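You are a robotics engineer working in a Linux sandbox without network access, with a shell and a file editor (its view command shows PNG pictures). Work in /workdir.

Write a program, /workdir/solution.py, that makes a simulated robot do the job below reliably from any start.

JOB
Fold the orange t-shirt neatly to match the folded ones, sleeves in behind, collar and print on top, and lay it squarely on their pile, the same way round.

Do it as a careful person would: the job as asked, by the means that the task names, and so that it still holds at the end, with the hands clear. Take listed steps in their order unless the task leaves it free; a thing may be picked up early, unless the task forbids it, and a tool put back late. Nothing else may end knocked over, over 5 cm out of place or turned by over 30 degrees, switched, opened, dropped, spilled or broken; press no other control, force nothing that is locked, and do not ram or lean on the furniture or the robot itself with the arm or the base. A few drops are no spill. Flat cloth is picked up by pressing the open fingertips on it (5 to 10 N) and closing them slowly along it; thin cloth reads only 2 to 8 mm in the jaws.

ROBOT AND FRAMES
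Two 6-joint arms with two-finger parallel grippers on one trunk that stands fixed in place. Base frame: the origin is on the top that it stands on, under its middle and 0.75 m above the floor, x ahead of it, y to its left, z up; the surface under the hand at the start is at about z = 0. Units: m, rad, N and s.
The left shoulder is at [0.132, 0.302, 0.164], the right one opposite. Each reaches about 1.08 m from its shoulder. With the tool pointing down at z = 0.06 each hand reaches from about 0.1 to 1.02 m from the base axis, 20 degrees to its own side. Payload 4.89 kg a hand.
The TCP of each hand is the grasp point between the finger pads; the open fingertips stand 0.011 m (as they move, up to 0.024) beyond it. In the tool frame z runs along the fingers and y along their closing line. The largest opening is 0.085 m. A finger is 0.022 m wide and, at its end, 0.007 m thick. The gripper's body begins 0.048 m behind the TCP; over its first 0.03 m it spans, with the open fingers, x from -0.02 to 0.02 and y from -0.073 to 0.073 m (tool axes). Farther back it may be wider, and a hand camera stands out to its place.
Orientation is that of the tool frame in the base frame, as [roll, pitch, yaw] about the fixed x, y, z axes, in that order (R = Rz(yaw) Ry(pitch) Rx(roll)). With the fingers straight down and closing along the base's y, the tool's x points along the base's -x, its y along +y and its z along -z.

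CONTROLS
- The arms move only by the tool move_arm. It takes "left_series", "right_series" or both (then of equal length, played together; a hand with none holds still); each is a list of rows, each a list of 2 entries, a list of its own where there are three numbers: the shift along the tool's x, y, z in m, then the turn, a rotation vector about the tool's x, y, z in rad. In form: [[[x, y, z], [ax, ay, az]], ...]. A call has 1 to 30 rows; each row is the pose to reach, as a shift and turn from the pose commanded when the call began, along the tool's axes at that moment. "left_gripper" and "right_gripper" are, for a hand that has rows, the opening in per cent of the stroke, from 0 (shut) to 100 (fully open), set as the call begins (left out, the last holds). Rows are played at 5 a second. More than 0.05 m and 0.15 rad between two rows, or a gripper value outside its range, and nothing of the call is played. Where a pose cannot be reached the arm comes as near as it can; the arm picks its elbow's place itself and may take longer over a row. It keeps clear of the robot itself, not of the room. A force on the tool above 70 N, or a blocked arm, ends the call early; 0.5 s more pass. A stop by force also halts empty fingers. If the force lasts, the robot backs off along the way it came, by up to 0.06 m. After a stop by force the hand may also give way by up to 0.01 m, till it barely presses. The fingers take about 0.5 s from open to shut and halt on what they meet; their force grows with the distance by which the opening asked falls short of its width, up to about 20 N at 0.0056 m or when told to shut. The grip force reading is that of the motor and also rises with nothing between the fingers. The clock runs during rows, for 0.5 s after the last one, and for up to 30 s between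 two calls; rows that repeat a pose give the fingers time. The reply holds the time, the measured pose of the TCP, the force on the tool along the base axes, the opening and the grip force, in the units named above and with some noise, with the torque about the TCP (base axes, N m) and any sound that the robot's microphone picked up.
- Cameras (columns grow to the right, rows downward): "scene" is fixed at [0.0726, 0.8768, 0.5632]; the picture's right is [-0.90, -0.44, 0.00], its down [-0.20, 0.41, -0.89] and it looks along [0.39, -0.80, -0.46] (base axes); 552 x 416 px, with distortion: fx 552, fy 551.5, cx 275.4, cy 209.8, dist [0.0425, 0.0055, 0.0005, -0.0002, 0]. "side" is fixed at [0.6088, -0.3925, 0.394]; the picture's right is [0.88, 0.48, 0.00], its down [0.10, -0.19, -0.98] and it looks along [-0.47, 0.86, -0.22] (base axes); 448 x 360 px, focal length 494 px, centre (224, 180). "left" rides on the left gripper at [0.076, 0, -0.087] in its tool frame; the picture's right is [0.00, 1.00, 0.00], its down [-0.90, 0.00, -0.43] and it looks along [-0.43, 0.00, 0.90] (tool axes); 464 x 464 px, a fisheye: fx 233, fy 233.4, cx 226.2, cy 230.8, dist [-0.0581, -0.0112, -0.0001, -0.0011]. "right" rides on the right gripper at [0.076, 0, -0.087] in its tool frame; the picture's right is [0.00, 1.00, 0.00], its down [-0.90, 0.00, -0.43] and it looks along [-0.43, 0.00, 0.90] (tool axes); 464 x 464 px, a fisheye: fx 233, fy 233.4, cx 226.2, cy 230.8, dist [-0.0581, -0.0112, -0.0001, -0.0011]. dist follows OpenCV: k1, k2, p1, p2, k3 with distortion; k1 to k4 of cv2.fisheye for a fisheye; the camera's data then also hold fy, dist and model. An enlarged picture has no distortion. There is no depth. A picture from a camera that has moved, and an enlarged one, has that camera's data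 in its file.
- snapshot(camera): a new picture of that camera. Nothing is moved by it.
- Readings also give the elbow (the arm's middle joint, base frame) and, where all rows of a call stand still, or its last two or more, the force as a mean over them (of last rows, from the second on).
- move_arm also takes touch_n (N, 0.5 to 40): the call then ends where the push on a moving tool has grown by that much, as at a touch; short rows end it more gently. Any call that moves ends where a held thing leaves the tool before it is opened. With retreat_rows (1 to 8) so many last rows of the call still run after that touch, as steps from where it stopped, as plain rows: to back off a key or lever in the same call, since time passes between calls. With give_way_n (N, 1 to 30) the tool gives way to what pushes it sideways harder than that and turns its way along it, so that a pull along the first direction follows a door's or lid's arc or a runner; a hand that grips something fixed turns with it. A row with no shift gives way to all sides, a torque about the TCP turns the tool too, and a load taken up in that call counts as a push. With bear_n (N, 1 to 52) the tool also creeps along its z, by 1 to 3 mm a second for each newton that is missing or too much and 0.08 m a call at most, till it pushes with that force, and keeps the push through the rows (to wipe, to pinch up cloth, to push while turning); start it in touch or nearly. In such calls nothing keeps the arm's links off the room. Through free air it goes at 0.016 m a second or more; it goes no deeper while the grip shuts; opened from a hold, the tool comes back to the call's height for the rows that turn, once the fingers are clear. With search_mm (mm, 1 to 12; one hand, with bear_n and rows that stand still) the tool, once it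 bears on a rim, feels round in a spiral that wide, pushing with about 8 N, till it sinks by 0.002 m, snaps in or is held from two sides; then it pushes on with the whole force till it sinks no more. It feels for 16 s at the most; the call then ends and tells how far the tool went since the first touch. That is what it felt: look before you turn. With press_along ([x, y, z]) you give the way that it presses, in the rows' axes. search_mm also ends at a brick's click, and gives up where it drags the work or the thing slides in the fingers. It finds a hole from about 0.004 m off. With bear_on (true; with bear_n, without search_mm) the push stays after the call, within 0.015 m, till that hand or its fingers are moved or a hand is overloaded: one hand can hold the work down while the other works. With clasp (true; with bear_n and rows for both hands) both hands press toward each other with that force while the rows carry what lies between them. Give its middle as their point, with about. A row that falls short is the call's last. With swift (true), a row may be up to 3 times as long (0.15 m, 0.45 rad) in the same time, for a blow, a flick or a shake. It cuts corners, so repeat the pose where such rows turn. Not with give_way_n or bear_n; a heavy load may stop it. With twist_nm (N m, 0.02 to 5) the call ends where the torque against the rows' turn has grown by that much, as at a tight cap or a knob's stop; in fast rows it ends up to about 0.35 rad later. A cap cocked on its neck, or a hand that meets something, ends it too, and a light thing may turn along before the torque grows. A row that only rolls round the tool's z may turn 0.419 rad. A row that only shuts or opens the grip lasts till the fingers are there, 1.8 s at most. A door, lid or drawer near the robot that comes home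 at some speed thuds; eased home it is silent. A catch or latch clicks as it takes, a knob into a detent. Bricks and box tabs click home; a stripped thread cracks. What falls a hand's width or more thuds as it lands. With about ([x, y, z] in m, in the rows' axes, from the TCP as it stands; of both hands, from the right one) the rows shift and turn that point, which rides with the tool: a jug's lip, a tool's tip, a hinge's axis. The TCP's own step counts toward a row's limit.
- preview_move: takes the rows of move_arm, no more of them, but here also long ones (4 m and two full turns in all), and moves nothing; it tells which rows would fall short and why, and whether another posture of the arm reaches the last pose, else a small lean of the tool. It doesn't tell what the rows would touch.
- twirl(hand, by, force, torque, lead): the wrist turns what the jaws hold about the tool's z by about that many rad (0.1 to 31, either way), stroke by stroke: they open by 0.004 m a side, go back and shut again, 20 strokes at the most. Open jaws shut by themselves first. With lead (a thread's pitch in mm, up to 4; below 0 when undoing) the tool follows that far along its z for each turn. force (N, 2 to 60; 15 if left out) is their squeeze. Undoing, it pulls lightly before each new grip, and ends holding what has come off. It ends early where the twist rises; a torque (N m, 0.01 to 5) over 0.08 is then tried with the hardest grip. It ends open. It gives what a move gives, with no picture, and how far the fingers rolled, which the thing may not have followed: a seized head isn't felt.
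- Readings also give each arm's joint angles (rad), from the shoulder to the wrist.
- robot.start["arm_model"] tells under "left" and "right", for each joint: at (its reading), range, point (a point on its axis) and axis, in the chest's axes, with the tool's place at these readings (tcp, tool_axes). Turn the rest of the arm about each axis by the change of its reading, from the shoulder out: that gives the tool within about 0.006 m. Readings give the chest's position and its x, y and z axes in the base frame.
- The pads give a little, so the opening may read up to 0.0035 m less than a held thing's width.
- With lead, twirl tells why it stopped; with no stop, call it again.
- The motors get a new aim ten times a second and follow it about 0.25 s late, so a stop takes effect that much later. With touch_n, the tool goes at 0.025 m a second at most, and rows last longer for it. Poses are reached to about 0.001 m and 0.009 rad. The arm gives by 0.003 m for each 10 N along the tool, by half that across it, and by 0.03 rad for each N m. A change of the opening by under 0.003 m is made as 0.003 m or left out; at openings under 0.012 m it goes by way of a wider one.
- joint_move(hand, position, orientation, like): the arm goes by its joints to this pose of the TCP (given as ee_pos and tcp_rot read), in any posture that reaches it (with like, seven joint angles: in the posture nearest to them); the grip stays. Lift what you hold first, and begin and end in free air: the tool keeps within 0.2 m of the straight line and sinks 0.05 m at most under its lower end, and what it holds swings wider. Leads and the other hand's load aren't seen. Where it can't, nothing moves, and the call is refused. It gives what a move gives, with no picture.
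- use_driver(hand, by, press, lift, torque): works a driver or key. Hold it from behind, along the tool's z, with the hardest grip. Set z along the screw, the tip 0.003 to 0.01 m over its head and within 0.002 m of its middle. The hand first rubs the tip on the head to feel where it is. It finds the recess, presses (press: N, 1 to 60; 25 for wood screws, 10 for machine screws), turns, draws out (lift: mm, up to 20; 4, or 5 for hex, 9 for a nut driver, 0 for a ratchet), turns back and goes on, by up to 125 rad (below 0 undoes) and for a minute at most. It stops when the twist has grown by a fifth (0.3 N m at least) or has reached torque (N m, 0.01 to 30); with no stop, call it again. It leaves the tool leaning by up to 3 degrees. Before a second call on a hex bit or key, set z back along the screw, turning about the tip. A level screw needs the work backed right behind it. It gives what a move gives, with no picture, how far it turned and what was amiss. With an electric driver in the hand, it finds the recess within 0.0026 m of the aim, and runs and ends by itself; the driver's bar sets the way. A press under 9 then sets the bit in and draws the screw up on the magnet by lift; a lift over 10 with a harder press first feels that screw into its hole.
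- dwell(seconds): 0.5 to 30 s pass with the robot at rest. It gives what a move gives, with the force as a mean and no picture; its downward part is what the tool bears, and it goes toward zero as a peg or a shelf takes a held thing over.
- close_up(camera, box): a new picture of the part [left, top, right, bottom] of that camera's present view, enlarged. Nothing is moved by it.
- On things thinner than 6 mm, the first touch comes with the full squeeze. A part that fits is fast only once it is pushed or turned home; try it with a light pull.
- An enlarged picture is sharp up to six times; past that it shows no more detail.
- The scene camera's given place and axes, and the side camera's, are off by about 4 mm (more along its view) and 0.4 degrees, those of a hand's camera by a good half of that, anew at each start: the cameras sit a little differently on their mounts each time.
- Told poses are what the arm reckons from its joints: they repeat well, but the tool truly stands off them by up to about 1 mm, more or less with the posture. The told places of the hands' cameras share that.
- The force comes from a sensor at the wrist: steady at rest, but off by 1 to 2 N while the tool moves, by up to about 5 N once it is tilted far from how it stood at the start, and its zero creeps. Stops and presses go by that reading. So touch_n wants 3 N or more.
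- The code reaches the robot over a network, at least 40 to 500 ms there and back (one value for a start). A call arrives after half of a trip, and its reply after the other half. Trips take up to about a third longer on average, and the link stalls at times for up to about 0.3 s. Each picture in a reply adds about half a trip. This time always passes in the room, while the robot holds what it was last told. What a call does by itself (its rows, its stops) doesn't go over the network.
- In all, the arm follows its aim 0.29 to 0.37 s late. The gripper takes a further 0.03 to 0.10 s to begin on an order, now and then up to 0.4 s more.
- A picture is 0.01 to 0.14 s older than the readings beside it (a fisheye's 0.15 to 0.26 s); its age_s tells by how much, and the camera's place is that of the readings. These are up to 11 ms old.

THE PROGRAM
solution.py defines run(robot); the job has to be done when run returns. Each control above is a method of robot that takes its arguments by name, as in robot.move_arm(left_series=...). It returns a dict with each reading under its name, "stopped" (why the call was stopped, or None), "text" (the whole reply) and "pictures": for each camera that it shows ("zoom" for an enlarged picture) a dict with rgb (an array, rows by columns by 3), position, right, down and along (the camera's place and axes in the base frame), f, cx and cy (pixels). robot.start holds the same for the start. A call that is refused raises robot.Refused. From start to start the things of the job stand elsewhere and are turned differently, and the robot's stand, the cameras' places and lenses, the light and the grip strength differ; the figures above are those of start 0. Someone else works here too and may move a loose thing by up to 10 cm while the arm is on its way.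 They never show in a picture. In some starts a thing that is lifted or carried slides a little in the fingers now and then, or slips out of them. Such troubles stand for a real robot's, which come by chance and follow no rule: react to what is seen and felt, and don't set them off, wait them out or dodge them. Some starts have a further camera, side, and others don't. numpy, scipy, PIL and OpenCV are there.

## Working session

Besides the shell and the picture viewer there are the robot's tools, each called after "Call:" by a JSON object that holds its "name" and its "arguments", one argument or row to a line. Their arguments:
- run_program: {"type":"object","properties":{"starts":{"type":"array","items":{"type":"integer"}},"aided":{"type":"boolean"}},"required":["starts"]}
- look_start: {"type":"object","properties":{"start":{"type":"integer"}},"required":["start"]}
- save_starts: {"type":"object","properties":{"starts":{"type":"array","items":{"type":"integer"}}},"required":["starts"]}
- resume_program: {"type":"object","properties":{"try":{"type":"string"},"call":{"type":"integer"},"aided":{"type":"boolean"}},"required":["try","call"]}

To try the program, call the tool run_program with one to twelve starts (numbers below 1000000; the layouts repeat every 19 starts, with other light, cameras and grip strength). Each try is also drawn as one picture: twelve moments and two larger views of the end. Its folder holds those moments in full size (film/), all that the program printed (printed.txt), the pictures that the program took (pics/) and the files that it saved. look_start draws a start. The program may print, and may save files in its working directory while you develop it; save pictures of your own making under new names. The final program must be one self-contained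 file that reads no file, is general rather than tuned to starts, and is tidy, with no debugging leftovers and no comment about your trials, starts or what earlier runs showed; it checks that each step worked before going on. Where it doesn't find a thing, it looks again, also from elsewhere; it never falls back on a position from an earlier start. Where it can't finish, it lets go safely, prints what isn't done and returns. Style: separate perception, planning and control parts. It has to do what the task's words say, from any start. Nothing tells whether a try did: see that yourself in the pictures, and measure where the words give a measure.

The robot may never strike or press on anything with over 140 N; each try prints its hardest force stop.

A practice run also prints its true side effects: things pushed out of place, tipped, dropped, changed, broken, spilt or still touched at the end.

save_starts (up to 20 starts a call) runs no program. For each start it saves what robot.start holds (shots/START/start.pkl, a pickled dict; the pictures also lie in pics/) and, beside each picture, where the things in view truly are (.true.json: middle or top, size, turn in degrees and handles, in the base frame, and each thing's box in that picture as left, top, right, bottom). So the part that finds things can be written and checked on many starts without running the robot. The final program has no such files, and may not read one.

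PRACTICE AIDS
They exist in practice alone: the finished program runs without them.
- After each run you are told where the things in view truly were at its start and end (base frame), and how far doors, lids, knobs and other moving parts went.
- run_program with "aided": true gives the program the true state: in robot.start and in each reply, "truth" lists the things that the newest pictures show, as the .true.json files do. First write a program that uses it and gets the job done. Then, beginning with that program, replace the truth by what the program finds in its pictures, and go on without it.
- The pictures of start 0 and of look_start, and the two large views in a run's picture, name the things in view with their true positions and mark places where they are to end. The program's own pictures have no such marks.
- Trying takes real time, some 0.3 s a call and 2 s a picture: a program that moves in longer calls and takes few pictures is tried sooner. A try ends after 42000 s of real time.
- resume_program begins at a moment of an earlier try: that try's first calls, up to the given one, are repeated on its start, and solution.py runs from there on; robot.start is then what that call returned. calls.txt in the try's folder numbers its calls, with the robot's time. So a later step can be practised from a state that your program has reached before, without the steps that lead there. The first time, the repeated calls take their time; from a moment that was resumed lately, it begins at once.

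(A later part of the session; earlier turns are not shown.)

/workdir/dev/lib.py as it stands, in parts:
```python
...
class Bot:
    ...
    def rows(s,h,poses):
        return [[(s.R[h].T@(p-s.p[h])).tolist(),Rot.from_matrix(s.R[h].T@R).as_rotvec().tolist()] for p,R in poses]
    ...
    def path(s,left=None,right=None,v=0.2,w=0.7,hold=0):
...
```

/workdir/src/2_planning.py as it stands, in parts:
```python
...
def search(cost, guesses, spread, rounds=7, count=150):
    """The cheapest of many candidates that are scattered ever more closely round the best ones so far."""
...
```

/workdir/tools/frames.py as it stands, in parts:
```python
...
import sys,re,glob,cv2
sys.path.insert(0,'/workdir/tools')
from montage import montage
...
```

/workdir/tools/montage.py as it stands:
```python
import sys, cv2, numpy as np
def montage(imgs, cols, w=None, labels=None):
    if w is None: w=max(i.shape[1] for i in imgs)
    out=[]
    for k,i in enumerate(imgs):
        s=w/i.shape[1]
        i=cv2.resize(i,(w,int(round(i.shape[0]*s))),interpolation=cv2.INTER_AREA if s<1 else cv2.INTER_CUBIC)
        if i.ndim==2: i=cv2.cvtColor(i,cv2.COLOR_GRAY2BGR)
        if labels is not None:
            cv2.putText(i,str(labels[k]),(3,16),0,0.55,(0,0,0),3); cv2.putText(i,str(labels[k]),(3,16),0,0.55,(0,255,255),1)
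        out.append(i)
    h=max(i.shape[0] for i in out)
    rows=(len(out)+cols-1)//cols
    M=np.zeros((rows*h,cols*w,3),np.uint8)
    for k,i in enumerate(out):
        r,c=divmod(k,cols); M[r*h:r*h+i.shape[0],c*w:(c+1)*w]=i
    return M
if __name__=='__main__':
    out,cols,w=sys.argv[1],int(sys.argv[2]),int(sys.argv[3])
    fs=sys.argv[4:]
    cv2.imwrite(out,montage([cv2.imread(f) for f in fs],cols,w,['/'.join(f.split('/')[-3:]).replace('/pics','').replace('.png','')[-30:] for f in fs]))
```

View /workdir/viz/a.png

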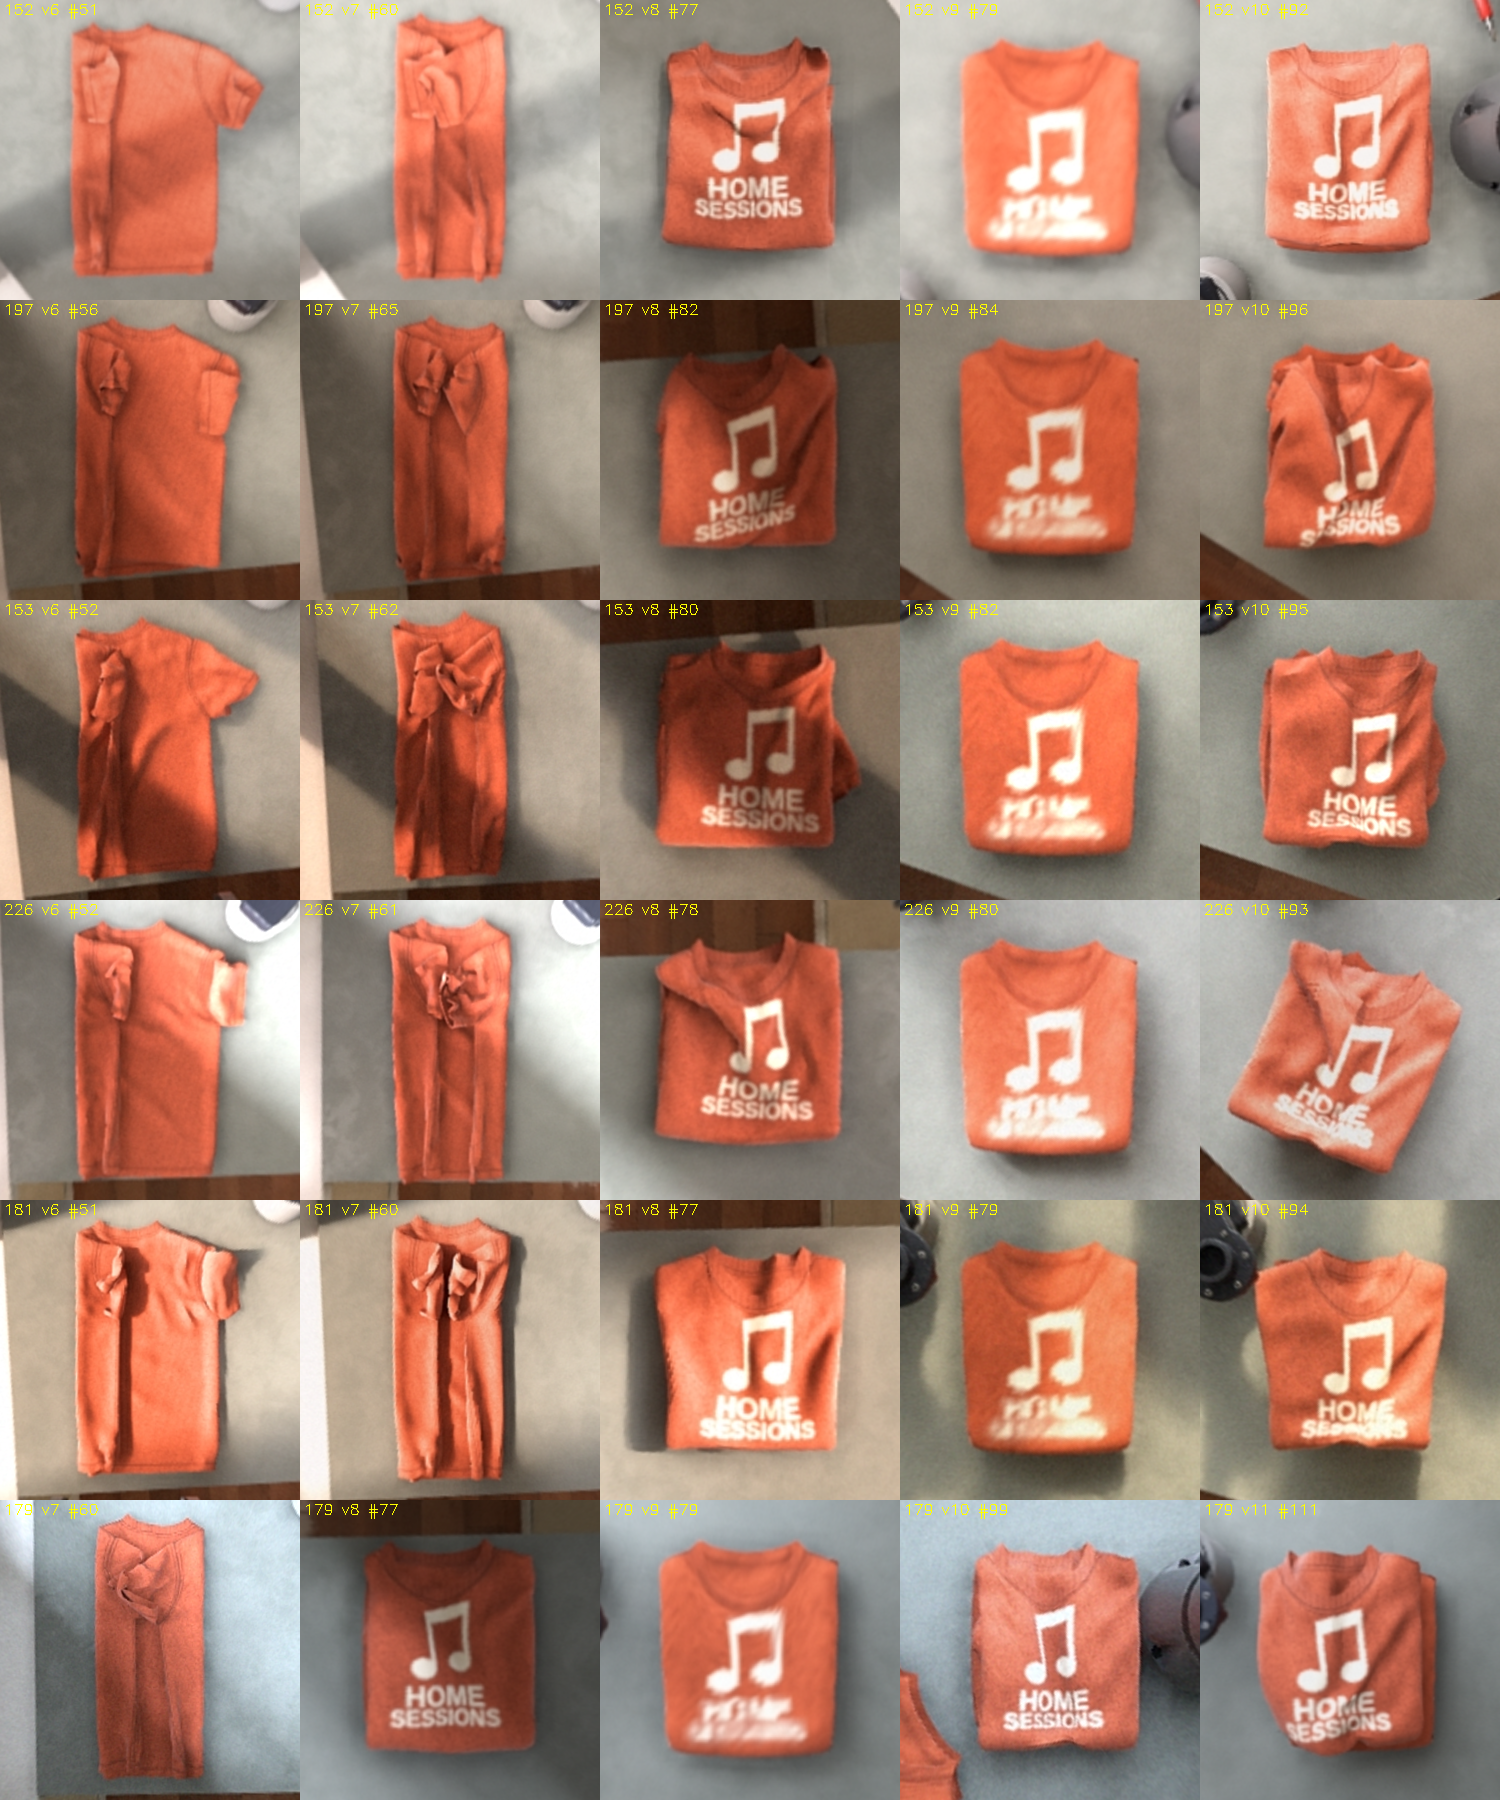

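```bash
cd /workdir; export OMP_NUM_THREADS=1 OPENBLAS_NUM_THREADS=1; python tools/top.py 230 2 10 runs/022_start{174,221,224}; cp viz/a.png viz/b.png; python tools/top.py 300 -5 0 runs/022_start{174,156,206,203}; for s in 174 221 224; do echo == $s; grep -E "^FIT|^FOUND|^STEP|^TRUTH" runs/022_start$s/log.txt | sed -n 7,30p | cut -c1-230; done
```

```text
== 174
FOUND v03 #19 c=[0.331, -0.006] area=0.048 span=0.314 unseen=0.00 white=642
TRUTH c [0.321, -0.006, 0.019] own [[0.275, 0.041, 0.005], [0.317, 0.005, 0.004], [0.497, 0.029, 0.005], [0.295, 0.1, 0.001]] neck [0.391, 0.072, 0.015] open 0.32 top 0.061
FIT () [0.396, -0.089] 128.8 misfit 0.209
STEP plan_corner_lift after #19 t=66
FOUND v04 #31 c=[0.329, 0.045] area=0.081 span=0.436 unseen=0.00 white=282
TRUTH c [0.312, 0.017, 0.011] own [[0.32, 0.216, 0.002], [0.524, 0.025, 0.004], [0.402, -0.173, 0.008], [0.136, 0.088, 0.024]] neck [0.324, 0.054, 0.018] open 0.54 top 0.058
FIT () [0.224, 0.17] -56.0 misfit 0.095
STEP plan_hem_lift after #31 t=94
FOUND v05 #42 c=[0.363, 0.041] area=0.131 span=0.483 unseen=0.00 white=0
TRUTH c [0.357, 0.036, 0.006] own [[0.423, 0.262, 0.002], [0.612, 0.085, 0.002], [0.393, -0.129, 0.001], [0.195, 0.103, 0.001]] neck [0.218, -0.093, 0.002] open 0.87 top 0.025
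FIT () [0.517, 0.186] -135.9 misfit 0.021
STEP plan_hem_lift after #42 t=118
FOUND v06 #53 c=[0.369, 0.046] area=0.129 span=0.482 unseen=0.00 white=0
TRUTH c [0.361, 0.043, 0.006] own [[0.434, 0.263, 0.003], [0.611, 0.079, 0.004], [0.389, -0.129, 0.001], [0.204, 0.085, 0.001]] neck [0.216, -0.074, 0.002] open 0.86 top 0.023
FIT () [0.527, 0.184] -138.8 misfit 0.019
STEP plan_hem_lift after #53 t=142
FOUND v07 #64 c=[0.378, 0.023] area=0.121 span=0.477 unseen=0.00 white=0
TRUTH c [0.376, 0.024, 0.006] own [[0.502, 0.198, 0.016], [0.613, 0.073, 0.003], [0.39, -0.142, 0.001], [0.214, 0.074, 0.001]] neck [0.23, -0.094, 0.002] open 0.81 top 0.027
FIT () [0.217, -0.079] 32.9 misfit 0.037
STEP plan_hem_lift after #64 t=165
FOUND v08 #74 c=[0.401, 0.055] area=0.125 span=0.503 unseen=0.00 white=0
TRUTH c [0.409, 0.057, 0.006] own [[0.182, 0.151, 0.016], [0.406, 0.303, 0.002], [0.591, 0.05, 0.008], [0.282, -0.162, 0.001]] neck [0.527, -0.084, 0.002] open 0.86 top 0.026
FIT () [0.296, 0.228] -56.5 misfit 0.038
STEP plan_hem_lift after #74 t=188
== 221
FOUND v03 #19 c=[0.493, 0.094] area=0.054 span=0.326 unseen=0.00 white=1377
TRUTH c [0.497, 0.088, 0.018] own [[0.473, 0.094, 0.005], [0.511, 0.099, 0.001], [0.494, 0.265, 0.006], [0.417, 0.07, 0.001]] neck [0.444, 0.188, 0.025] open 0.34 top 0.059
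FIT () [0.436, -0.005] 56.8 misfit 0.199
STEP plan_corner_lift after #19 t=58
FOUND v04 #31 c=[0.443, 0.136] area=0.096 span=0.451 unseen=0.00 white=0
TRUTH c [0.469, 0.102, 0.01] own [[0.26, 0.222, 0.003], [0.526, 0.335, 0.002], [0.661, 0.129, 0.014], [0.407, -0.004, 0.024]] neck [0.449, 0.067, 0.014] open 0.65 top 0.052
FIT () [0.385, 0.281] -67.2 misfit 0.135
STEP plan_hem_lift after #31 t=85
FOUND v05 #42 c=[0.456, 0.152] area=0.134 span=0.510 unseen=0.00 white=0
TRUTH c [0.466, 0.143, 0.005] own [[0.233, 0.241, 0.006], [0.458, 0.415, 0.002], [0.669, 0.171, 0.001], [0.365, -0.087, 0.002]] neck [0.576, -0.016, 0.002] open 0.91 top 0.031
FIT () [0.336, 0.326] -53.5 misfit 0.018
STEP plan_hem_lift after #42 t=110
FOUND v06 #52 c=[0.455, 0.164] area=0.121 span=0.480 unseen=0.00 white=0
TRUTH c [0.469, 0.151, 0.007] own [[0.241, 0.249, 0.002], [0.464, 0.414, 0.002], [0.655, 0.173, 0.001], [0.379, -0.029, 0.001]] neck [0.564, 0.029, 0.006] open 0.82 top 0.035
FIT () [0.344, 0.329] -54.6 misfit 0.039
STEP plan_hem_lift after #52 t=133
FOUND v07 #63 c=[0.463, 0.163] area=0.126 span=0.486 unseen=0.00 white=0
TRUTH c [0.472, 0.157, 0.006] own [[0.264, 0.274, 0.003], [0.464, 0.416, 0.002], [0.652, 0.169, 0.001], [0.369, -0.011, 0.001]] neck [0.571, -0.003, 0.005] open 0.86 top 0.031
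FIT () [0.351, 0.341] -56.3 misfit 0.026
STEP plan_hem_lift after #63 t=157
FOUND v08 #73 c=[0.454, 0.18] area=0.129 span=0.512 unseen=0.00 white=0
TRUTH c [0.459, 0.192, 0.005] own [[0.323, 0.012, 0.002], [0.199, 0.248, 0.011], [0.443, 0.377, 0.001], [0.66, 0.025, 0.007]] neck [0.618, 0.28, 0.002] open 0.88 top 0.027
FIT () [0.263, 0.108] 23.0 misfit 0.036
STEP plan_hem_lift after #73 t=182
== 224
FOUND v03 #19 c=[0.312, -0.008] area=0.047 span=0.311 unseen=0.00 white=1185
TRUTH c [0.305, -0.007, 0.019] own [[0.248, 0.038, 0.002], [0.298, -0.008, 0.002], [0.467, 0.054, 0.007], [0.27, 0.101, 0.001]] neck [0.358, 0.079, 0.006] open 0.31 top 0.06
FIT () [0.388, -0.081] 135.9 misfit 0.209
STEP plan_corner_lift after #19 t=61
FOUND v04 #30 c=[0.301, 0.041] area=0.079 span=0.438 unseen=0.00 white=584
TRUTH c [0.291, 0.013, 0.01] own [[0.286, 0.211, 0.003], [0.493, 0.041, 0.002], [0.385, -0.175, 0.017], [0.11, 0.042, 0.023]] neck [0.308, 0.047, 0.006] open 0.53 top 0.053
FIT () [0.18, 0.148] -48.4 misfit 0.101
STEP plan_hem_lift after #30 t=88
FOUND v05 #41 c=[0.351, 0.056] area=0.129 span=0.489 unseen=0.00 white=355
TRUTH c [0.342, 0.045, 0.006] own [[0.375, 0.287, 0.005], [0.589, 0.122, 0.002], [0.431, -0.127, 0.001], [0.121, 0.051, 0.017]] neck [0.217, -0.099, 0.002] open 0.87 top 0.035
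FIT () [0.478, 0.218] -128.2 misfit 0.024
STEP plan_hem_lift after #41 t=111
FOUND v06 #51 c=[0.363, 0.045] area=0.126 span=0.486 unseen=0.00 white=152
TRUTH c [0.356, 0.03, 0.006] own [[0.382, 0.284, 0.002], [0.59, 0.111, 0.002], [0.421, -0.121, 0.001], [0.136, 0.026, 0.013]] neck [0.247, -0.121, 0.002] open 0.85 top 0.027
FIT () [0.491, 0.207] -127.7 misfit 0.020
STEP plan_hem_lift after #51 t=133
FOUND v07 #62 c=[0.363, 0.03] area=0.125 span=0.482 unseen=0.00 white=62
TRUTH c [0.36, 0.026, 0.005] own [[0.442, 0.255, 0.01], [0.588, 0.098, 0.002], [0.427, -0.147, 0.001], [0.143, 0.056, 0.011]] neck [0.226, -0.11, 0.002] open 0.85 top 0.029
FIT () [0.512, 0.18] -134.8 misfit 0.033
STEP plan_hem_lift after #62 t=157
FOUND v08 #73 c=[0.352, 0.068] area=0.127 span=0.498 unseen=0.00 white=406
TRUTH c [0.353, 0.075, 0.007] own [[0.604, 0.103, 0.006], [0.453, -0.118, 0.002], [0.164, -0.08, 0.001], [0.337, 0.285, 0.018]] neck [0.192, 0.164, 0.002] open 0.84 top 0.034
FIT () [0.536, -0.023] 152.4 misfit 0.035
STEP plan_hem_lift after #73 t=182
```

View /workdir/viz/b.png

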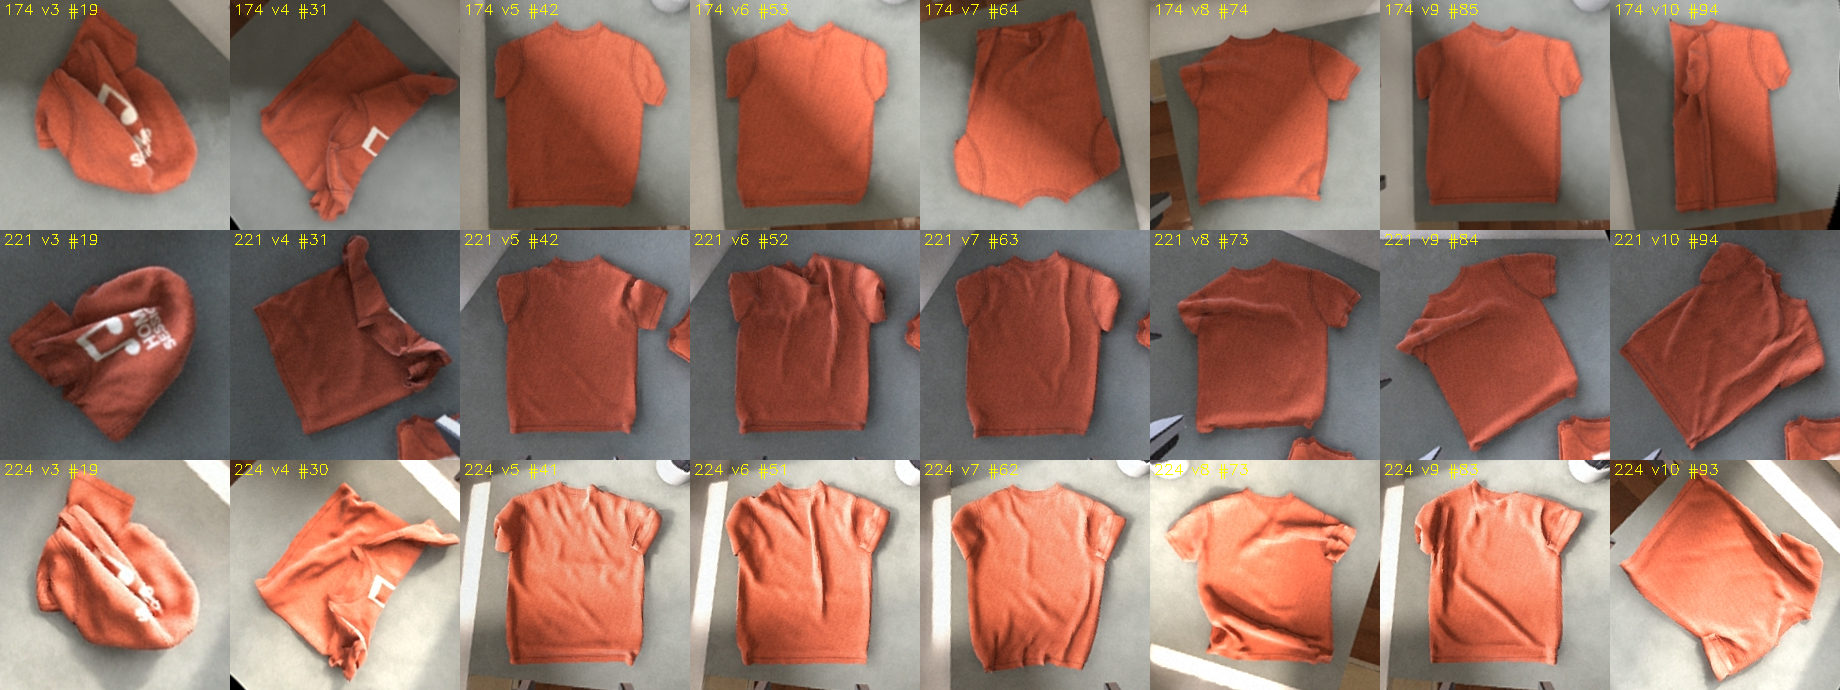

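View /workdir/viz/a.png

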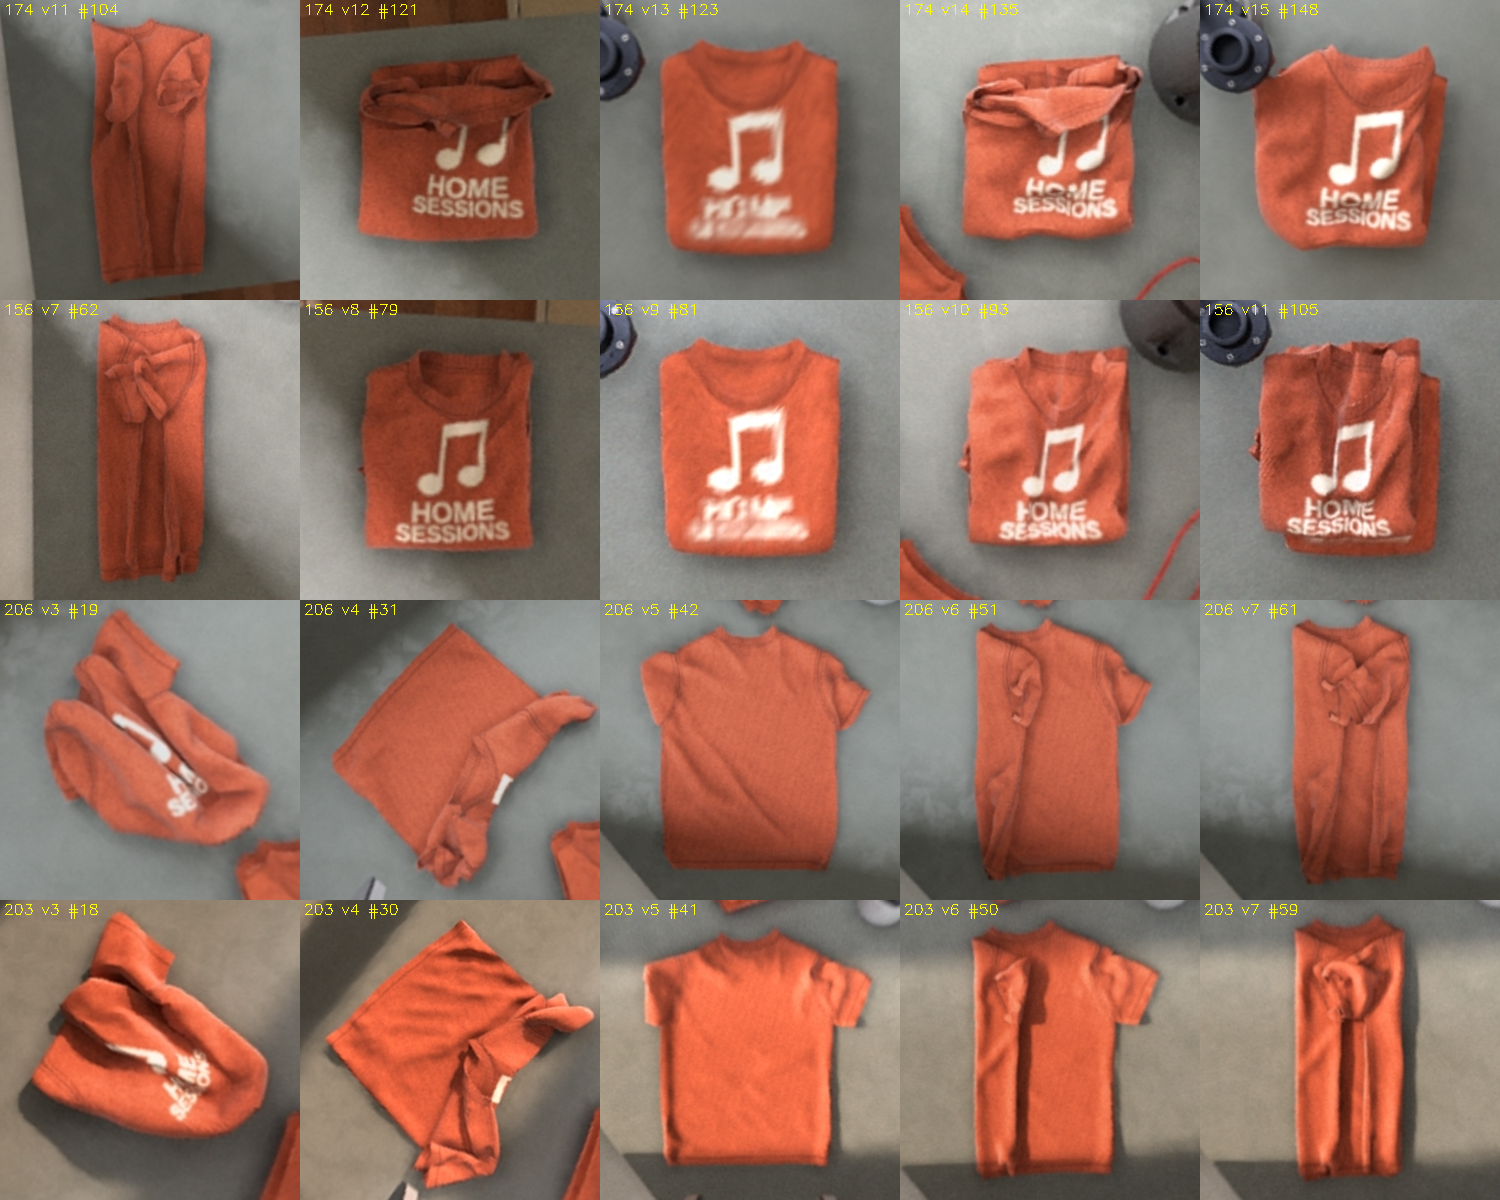

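```bash
cd /workdir; export OMP_NUM_THREADS=1 OPENBLAS_NUM_THREADS=1; ls runs/022_start197/x*; cat > tools/xs.py <<'EOF'
# xs.py pattern w dirs... : the x pictures of each run in a row
import sys,glob,cv2,numpy as np,re
sys.path.insert(0,'/workdir/tools')
from montage import montage
pat,w=sys.argv[1],int(sys.argv[2]); rows=[]
for d in sys.argv[3:]:
    r=[]
    for f in sorted(glob.glob(d+'/x*.png')):
        if re.search(pat,f.split('/')[-1]):
            im=cv2.imread(f); im=im[100:,50:414] if im.shape[0]==464 else im; im=cv2.resize(im,(w,w),interpolation=cv2.INTER_CUBIC); cv2.putText(im,d.split('start')[-1]+' '+f.split('/')[-1][1:-4],(3,14),0,0.45,(0,255,255),1); r.append(im)
    rows.append(r)
n=max(map(len,rows)); cv2.imwrite('/workdir/viz/a.png',montage([im for r in rows for im in r+[np.zeros((w,w,3),np.uint8)]*(n-len(r))],n,w))
EOF
python tools/xs.py 'closed|half' 240 runs/022_start{152,156,153,197,181,179,226,174}; for s in 152 156 153 197 206 203 181 179 226 174; do echo == $s; grep -A22 "STEP plan_half" runs/022_start$s/log.txt | grep -E "^  #|CARRY" | sed -n '1p;3,7p' | cut -c1-200; done
```

```text
runs/022_start197/x01_closed_left.png
runs/022_start197/x01_closed_right.png
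runs/022_start197/x02_half_before_left.png
runs/022_start197/x02_half_before_right.png
runs/022_start197/x03_half_open_left.png
runs/022_start197/x03_half_open_right.png
runs/022_start197/x04_half_left_left.png
runs/022_start197/x04_half_left_right.png
runs/022_start197/x05_tow_before_right.png
runs/022_start197/x06_tow_open_right.png
runs/022_start197/x07_tow_left_right.png
== 152
CARRY cost 0.3 gap 0.041 cpu 0.6 r [0.342, -0.137] yaw 144 lean [-0.07, -0.1] l [0.223, -0.045] yaw -36 lean [-0.07, -0.1]
  #63 t=140.7 (17s) n=3 left_gripper=47.1 l [0.223, -0.045, 0.026] o=0.0408 F=[-1.1, 0.9, 6.5] r [0.342, -0.137, 0.026] o=0.0405 F=[-0.8, 1.2, 3.3] 
  #64 t=142.2 (58s) n=1 left_gripper=0.0 l [0.224, -0.044, 0.028] o=0.0076 F=[1.1, 0.5, 6.8] r [0.341, -0.137, 0.028] o=0.0057 F=[-1.4, 1.2, 3.3] 
  #67 t=146.8 (183s) n=18 l [0.446, 0.266, 0.047] o=0.0067 F=[0.5, -0.2, 0.2] r [0.57, 0.183, 0.048] o=0.0051 F=[0.3, -0.2, 0.3] 
  #70 t=148.3 (50s) n=1 left_gripper=70.6 l [0.445, 0.266, 0.047] o=0.0599 F=[-0.1, 0.0, -0.5] r [0.57, 0.183, 0.048] o=0.0599 F=[0.2, -0.4, -0.1] 
  #73 t=149.8 (42s) n=3 l [0.457, 0.283, 0.147] o=0.0599 F=[0.3, 0.0, -0.6] r [0.582, 0.198, 0.148] o=0.0599 F=[-1.0, 1.5, 0.0] 
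== 156
CARRY cost 0.6 gap 0.028 cpu 0.7 r [0.285, -0.158] yaw 135 lean [-0.09, -0.08] l [0.192, -0.039] yaw -45 lean [-0.09, -0.08]
  #65 t=163.8 (23s) n=3 left_gripper=47.1 l [0.191, -0.039, 0.025] o=0.0407 F=[-2.6, 2.1, 10.9] r [0.285, -0.158, 0.025] o=0.0407 F=[-0.4, -0.3, 6.9] 
  #66 t=165.5 (79s) n=1 left_gripper=0.0 l [0.193, -0.039, 0.028] o=0.0070 F=[2.0, 2.3, 10.7] r [0.286, -0.157, 0.027] o=0.0044 F=[0.4, 0.3, 6.5] 
  #69 t=170.5 (152s) n=18 l [0.446, 0.212, 0.046] o=0.0030 F=[0.2, -0.1, 2.3] r [0.564, 0.118, 0.046] o=0.0037 F=[0.3, 0.6, 0.7] 
  #72 t=172.8 (54s) n=1 left_gripper=70.6 l [0.445, 0.212, 0.046] o=0.0603 F=[0.2, 0.1, 2.1] r [0.564, 0.118, 0.046] o=0.0596 F=[0.4, 0.4, 0.3] 
  #75 t=174.7 (37s) n=3 l [0.46, 0.226, 0.146] o=0.0603 F=[0.0, 0.4, 0.9] r [0.578, 0.132, 0.146] o=0.0596 F=[0.6, 0.4, -0.4] 
== 153
CARRY cost 0.5 gap 0.022 cpu 0.7 r [0.274, -0.195] yaw 132 lean [-0.09, -0.08] l [0.181, -0.076] yaw -48 lean [-0.09, -0.08]
  #65 t=159.1 (19s) n=3 left_gripper=47.1 l [0.181, -0.077, 0.025] o=0.0409 F=[0.3, 0.7, 4.5] r [0.271, -0.193, 0.026] o=0.0403 F=[0.9, -0.5, 1.8] 
  #66 t=160.1 (31s) n=1 bear_n=6.0 r [0.272, -0.193, 0.026] o=0.0409 F=[0.6, -0.2, 3.0] 
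  #67 t=161.1 (58s) n=1 left_gripper=0.0 l [0.181, -0.077, 0.027] o=0.0032 F=[1.2, -0.7, 5.2] r [0.272, -0.192, 0.028] o=0.0023 F=[1.3, -1.2, 5.3] 
  #70 t=166.0 (225s) n=18 l [0.47, 0.181, 0.046] o=0.0032 F=[0.3, -0.2, 2.6] r [0.577, 0.076, 0.047] o=0.0020 F=[0.2, -0.8, 2.0] 
  #73 t=167.9 (45s) n=1 left_gripper=70.6 l [0.47, 0.181, 0.046] o=0.0603 F=[0.2, 0.1, 2.1] r [0.577, 0.076, 0.047] o=0.0600 F=[-0.3, -1.0, 1.4] 
== 197
CARRY cost 27.4 gap 0.011 cpu 6.1 l [0.201, -0.155] yaw -31 lean [0.33, -0.33] r [0.105, -0.04] yaw 109 lean [0.0, -0.36]
  #68 t=173.0 (20s) n=3 left_gripper=47.1 l [0.201, -0.154, 0.027] o=0.0406 F=[0.4, 0.4, 4.7] r [0.106, -0.04, 0.027] o=0.0406 F=[-0.5, -0.1, 5.8] 
  #69 t=174.6 (59s) n=1 left_gripper=0.0 l [0.202, -0.155, 0.028] o=0.0032 F=[0.6, 0.7, 4.1] r [0.105, -0.04, 0.028] o=0.0019 F=[-0.8, -0.5, 3.1] 
  #72 t=179.8 (174s) n=19 l [0.495, 0.082, 0.047] o=0.0032 F=[0.8, 0.8, 0.8] r [0.404, 0.199, 0.047] o=0.0019 F=[0.3, -0.1, -0.2] 
  #75 t=181.7 (38s) n=1 left_gripper=52.9 l [0.495, 0.082, 0.047] o=0.0454 F=[0.8, 0.8, 0.1] r [0.403, 0.199, 0.047] o=0.0448 F=[-0.4, 0.9, -0.3] 
  #78 t=183.9 (37s) n=4 l [0.529, 0.11, 0.147] o=0.0454 F=[1.2, 0.4, -0.8] r [0.438, 0.227, 0.147] o=0.0448 F=[0.3, 0.8, 0.2] 
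== 206
CARRY cost 0.3 gap 0.031 cpu 0.6 r [0.299, -0.119] yaw 140 lean [-0.08, -0.09] l [0.194, -0.011] yaw -40 lean [-0.08, -0.09]
  #64 t=145.9 (17s) n=3 left_gripper=47.1 l [0.193, -0.011, 0.025] o=0.0401 F=[-0.6, 0.2, 3.2] r [0.298, -0.119, 0.025] o=0.0401 F=[0.0, -0.8, 2.1] 
  #65 t=146.8 (27s) n=1 bear_n=6.0 l [0.193, -0.011, 0.025] o=0.0401 F=[-0.8, 1.2, 5.9] r [0.298, -0.119, 0.025] o=0.0401 F=[-0.5, -0.2, 3.8] 
  #66 t=148.5 (60s) n=1 left_gripper=0.0 l [0.193, -0.011, 0.027] o=0.0020 F=[1.7, -0.5, 5.2] r [0.299, -0.119, 0.027] o=0.0020 F=[0.7, 1.0, 5.2] 
  #69 t=153.3 (147s) n=18 l [0.444, 0.284, 0.046] o=0.0020 F=[-0.3, -0.9, -0.4] r [0.568, 0.197, 0.045] o=0.0020 F=[0.0, -1.2, 0.8] 
  #72 t=155.1 (50s) n=1 left_gripper=52.9 l [0.443, 0.284, 0.046] o=0.0452 F=[-0.6, -0.7, -0.4] r [0.568, 0.197, 0.044] o=0.0456 F=[-0.1, -1.1, 0.2] 
== 203
CARRY cost 0.3 gap 0.033 cpu 0.6 r [0.322, -0.122] yaw 142 lean [-0.07, -0.1] l [0.203, -0.031] yaw -38 lean [-0.07, -0.1]
  #62 t=149.1 (22s) n=3 left_gripper=47.1 l [0.203, -0.032, 0.026] o=0.0403 F=[-1.2, -0.3, 7.9] r [0.322, -0.122, 0.026] o=0.0407 F=[-3.8, -0.2, 16.5] 
  #63 t=151.1 (79s) n=1 left_gripper=0.0 l [0.204, -0.031, 0.028] o=0.0046 F=[1.5, 2.5, 7.7] r [0.322, -0.122, 0.027] o=0.0030 F=[-0.9, 0.8, 7.9] 
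  #66 t=156.3 (186s) n=18 l [0.443, 0.28, 0.046] o=0.0042 F=[0.2, -0.3, 1.9] r [0.562, 0.189, 0.047] o=0.0027 F=[-0.1, 0.6, 1.3] 
  #69 t=158.4 (61s) n=1 left_gripper=52.9 l [0.443, 0.28, 0.047] o=0.0456 F=[-0.5, -0.2, 0.4] r [0.562, 0.189, 0.046] o=0.0448 F=[0.3, 0.1, 0.4] 
  #72 t=160.4 (43s) n=4 l [0.471, 0.317, 0.059] o=0.0456 F=[-0.7, -1.2, 0.1] r [0.581, 0.213, 0.054] o=0.0448 F=[-0.4, 0.2, -0.3]  NOTE right hand out of reach, approached as far as the arm can: row 2
== 181
CARRY cost 0.3 gap 0.033 cpu 0.7 r [0.286, -0.195] yaw 133 lean [0.0, 0.0] l [0.191, -0.079] yaw -47 lean [0.0, 0.0]
  #63 t=150.4 (21s) n=3 left_gripper=35.3 l [0.19, -0.079, 0.027] o=0.0301 F=[-1.1, 0.1, 8.3] r [0.287, -0.194, 0.027] o=0.0308 F=[-0.4, 1.7, 11.1] 
  #64 t=152.0 (66s) n=1 left_gripper=0.0 l [0.191, -0.08, 0.028] o=0.0028 F=[-0.2, 0.4, 6.7] r [0.287, -0.194, 0.028] o=0.0038 F=[1.5, 2.9, 7.8] 
  #67 t=156.9 (168s) n=18 l [0.45, 0.16, 0.046] o=0.0024 F=[-1.3, -0.6, 2.6] r [0.558, 0.056, 0.047] o=0.0028 F=[1.8, -1.0, -1.1] 
  #70 t=158.9 (54s) n=1 left_gripper=70.6 l [0.45, 0.16, 0.047] o=0.0598 F=[-1.1, -0.8, 2.6] r [0.558, 0.056, 0.048] o=0.0605 F=[1.7, -1.2, -1.2] 
  #73 t=160.8 (45s) n=3 l [0.465, 0.174, 0.147] o=0.0598 F=[-0.3, -0.2, 1.3] r [0.572, 0.069, 0.148] o=0.0605 F=[0.9, -0.2, -0.9] 
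== 179
CARRY cost 0.4 gap 0.034 cpu 0.7 r [0.308, -0.213] yaw 134 lean [0.0, 0.0] l [0.201, -0.108] yaw -46 lean [0.0, 0.0]
  #63 t=179.5 (24s) n=3 left_gripper=35.3 l [0.2, -0.107, 0.028] o=0.0304 F=[-1.8, 2.2, 11.8] r [0.308, -0.212, 0.027] o=0.0311 F=[-0.1, 0.8, 10.2] 
  #64 t=181.6 (75s) n=1 left_gripper=0.0 l [0.201, -0.106, 0.029] o=0.0032 F=[0.2, -0.3, 8.4] r [0.308, -0.212, 0.028] o=0.0043 F=[0.6, 0.7, 6.9] 
  #67 t=187.8 (180s) n=18 l [0.471, 0.159, 0.048] o=0.0032 F=[1.1, -0.2, 1.7] r [0.575, 0.048, 0.046] o=0.0040 F=[0.6, 1.2, 1.7] 
  #70 t=191.1 (62s) n=1 left_gripper=70.6 l [0.471, 0.159, 0.048] o=0.0599 F=[1.3, 0.0, 1.2] r [0.575, 0.048, 0.046] o=0.0608 F=[0.8, 0.6, 1.2] 
  #73 t=194.5 (46s) n=3 l [0.485, 0.173, 0.148] o=0.0599 F=[0.2, -0.5, 0.6] r [0.588, 0.062, 0.146] o=0.0608 F=[0.6, 0.5, 0.2] 
== 226
CARRY cost 2.0 gap 0.017 cpu 2.0 r [0.238, -0.174] yaw 135 lean [0.14, -0.14] l [0.134, -0.066] yaw -25 lean [0.27, -0.13]
  #64 t=152.3 (17s) n=3 left_gripper=35.3 l [0.134, -0.066, 0.028] o=0.0300 F=[-3.0, 1.1, 13.8] r [0.238, -0.174, 0.028] o=0.0300 F=[-1.0, 0.3, 6.6] 
  #65 t=153.2 (28s) n=1 left_gripper=0.0 l [0.134, -0.066, 0.03] o=0.0020 F=[0.1, 1.0, 6.7] r [0.238, -0.174, 0.029] o=0.0032 F=[1.3, 1.3, 4.7] 
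  #68 t=157.9 (155s) n=19 l [0.388, 0.189, 0.047] o=0.0020 F=[-1.0, 0.8, 0.5] r [0.497, 0.086, 0.047] o=0.0027 F=[-0.4, -1.1, 0.9] 
  #71 t=159.2 (47s) n=1 left_gripper=52.9 l [0.388, 0.189, 0.047] o=0.0456 F=[-1.3, 1.0, 0.2] r [0.497, 0.086, 0.047] o=0.0452 F=[0.1, -1.0, -0.1] 
  #74 t=160.9 (50s) n=4 l [0.42, 0.222, 0.148] o=0.0456 F=[-0.3, 0.5, -0.4] r [0.529, 0.117, 0.147] o=0.0452 F=[-0.1, -0.7, -0.8] 
== 174
CARRY cost 0.5 gap 0.028 cpu 0.7 r [0.261, -0.108] yaw 128 lean [0.0, 0.0] l [0.176, 0.015] yaw -52 lean [0.0, 0.0]
  #107 t=251.9 (14s) n=3 left_gripper=35.3 l [0.175, 0.016, 0.027] o=0.0304 F=[-1.2, 2.2, 12.7] r [0.262, -0.108, 0.026] o=0.0304 F=[-0.5, -0.1, 11.3] 
  #108 t=253.4 (38s) n=1 left_gripper=0.0 l [0.176, 0.015, 0.028] o=0.0036 F=[1.0, -0.5, 6.4] r [0.262, -0.107, 0.027] o=0.0044 F=[2.2, 1.5, 7.8] 
  #111 t=258.1 (94s) n=18 l [0.449, 0.228, 0.046] o=0.0032 F=[0.5, 0.7, 1.0] r [0.549, 0.114, 0.046] o=0.0040 F=[0.2, -2.1, 1.4] 
  #114 t=259.7 (25s) n=1 left_gripper=70.6 l [0.449, 0.228, 0.046] o=0.0608 F=[0.6, 0.7, 1.0] r [0.549, 0.114, 0.046] o=0.0605 F=[-0.1, -1.9, 0.9] 
  #117 t=261.4 (18s) n=3 l [0.465, 0.241, 0.146] o=0.0608 F=[-0.1, -0.5, 0.4] r [0.564, 0.126, 0.146] o=0.0605 F=[0.1, -1.2, 0.5] 
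```

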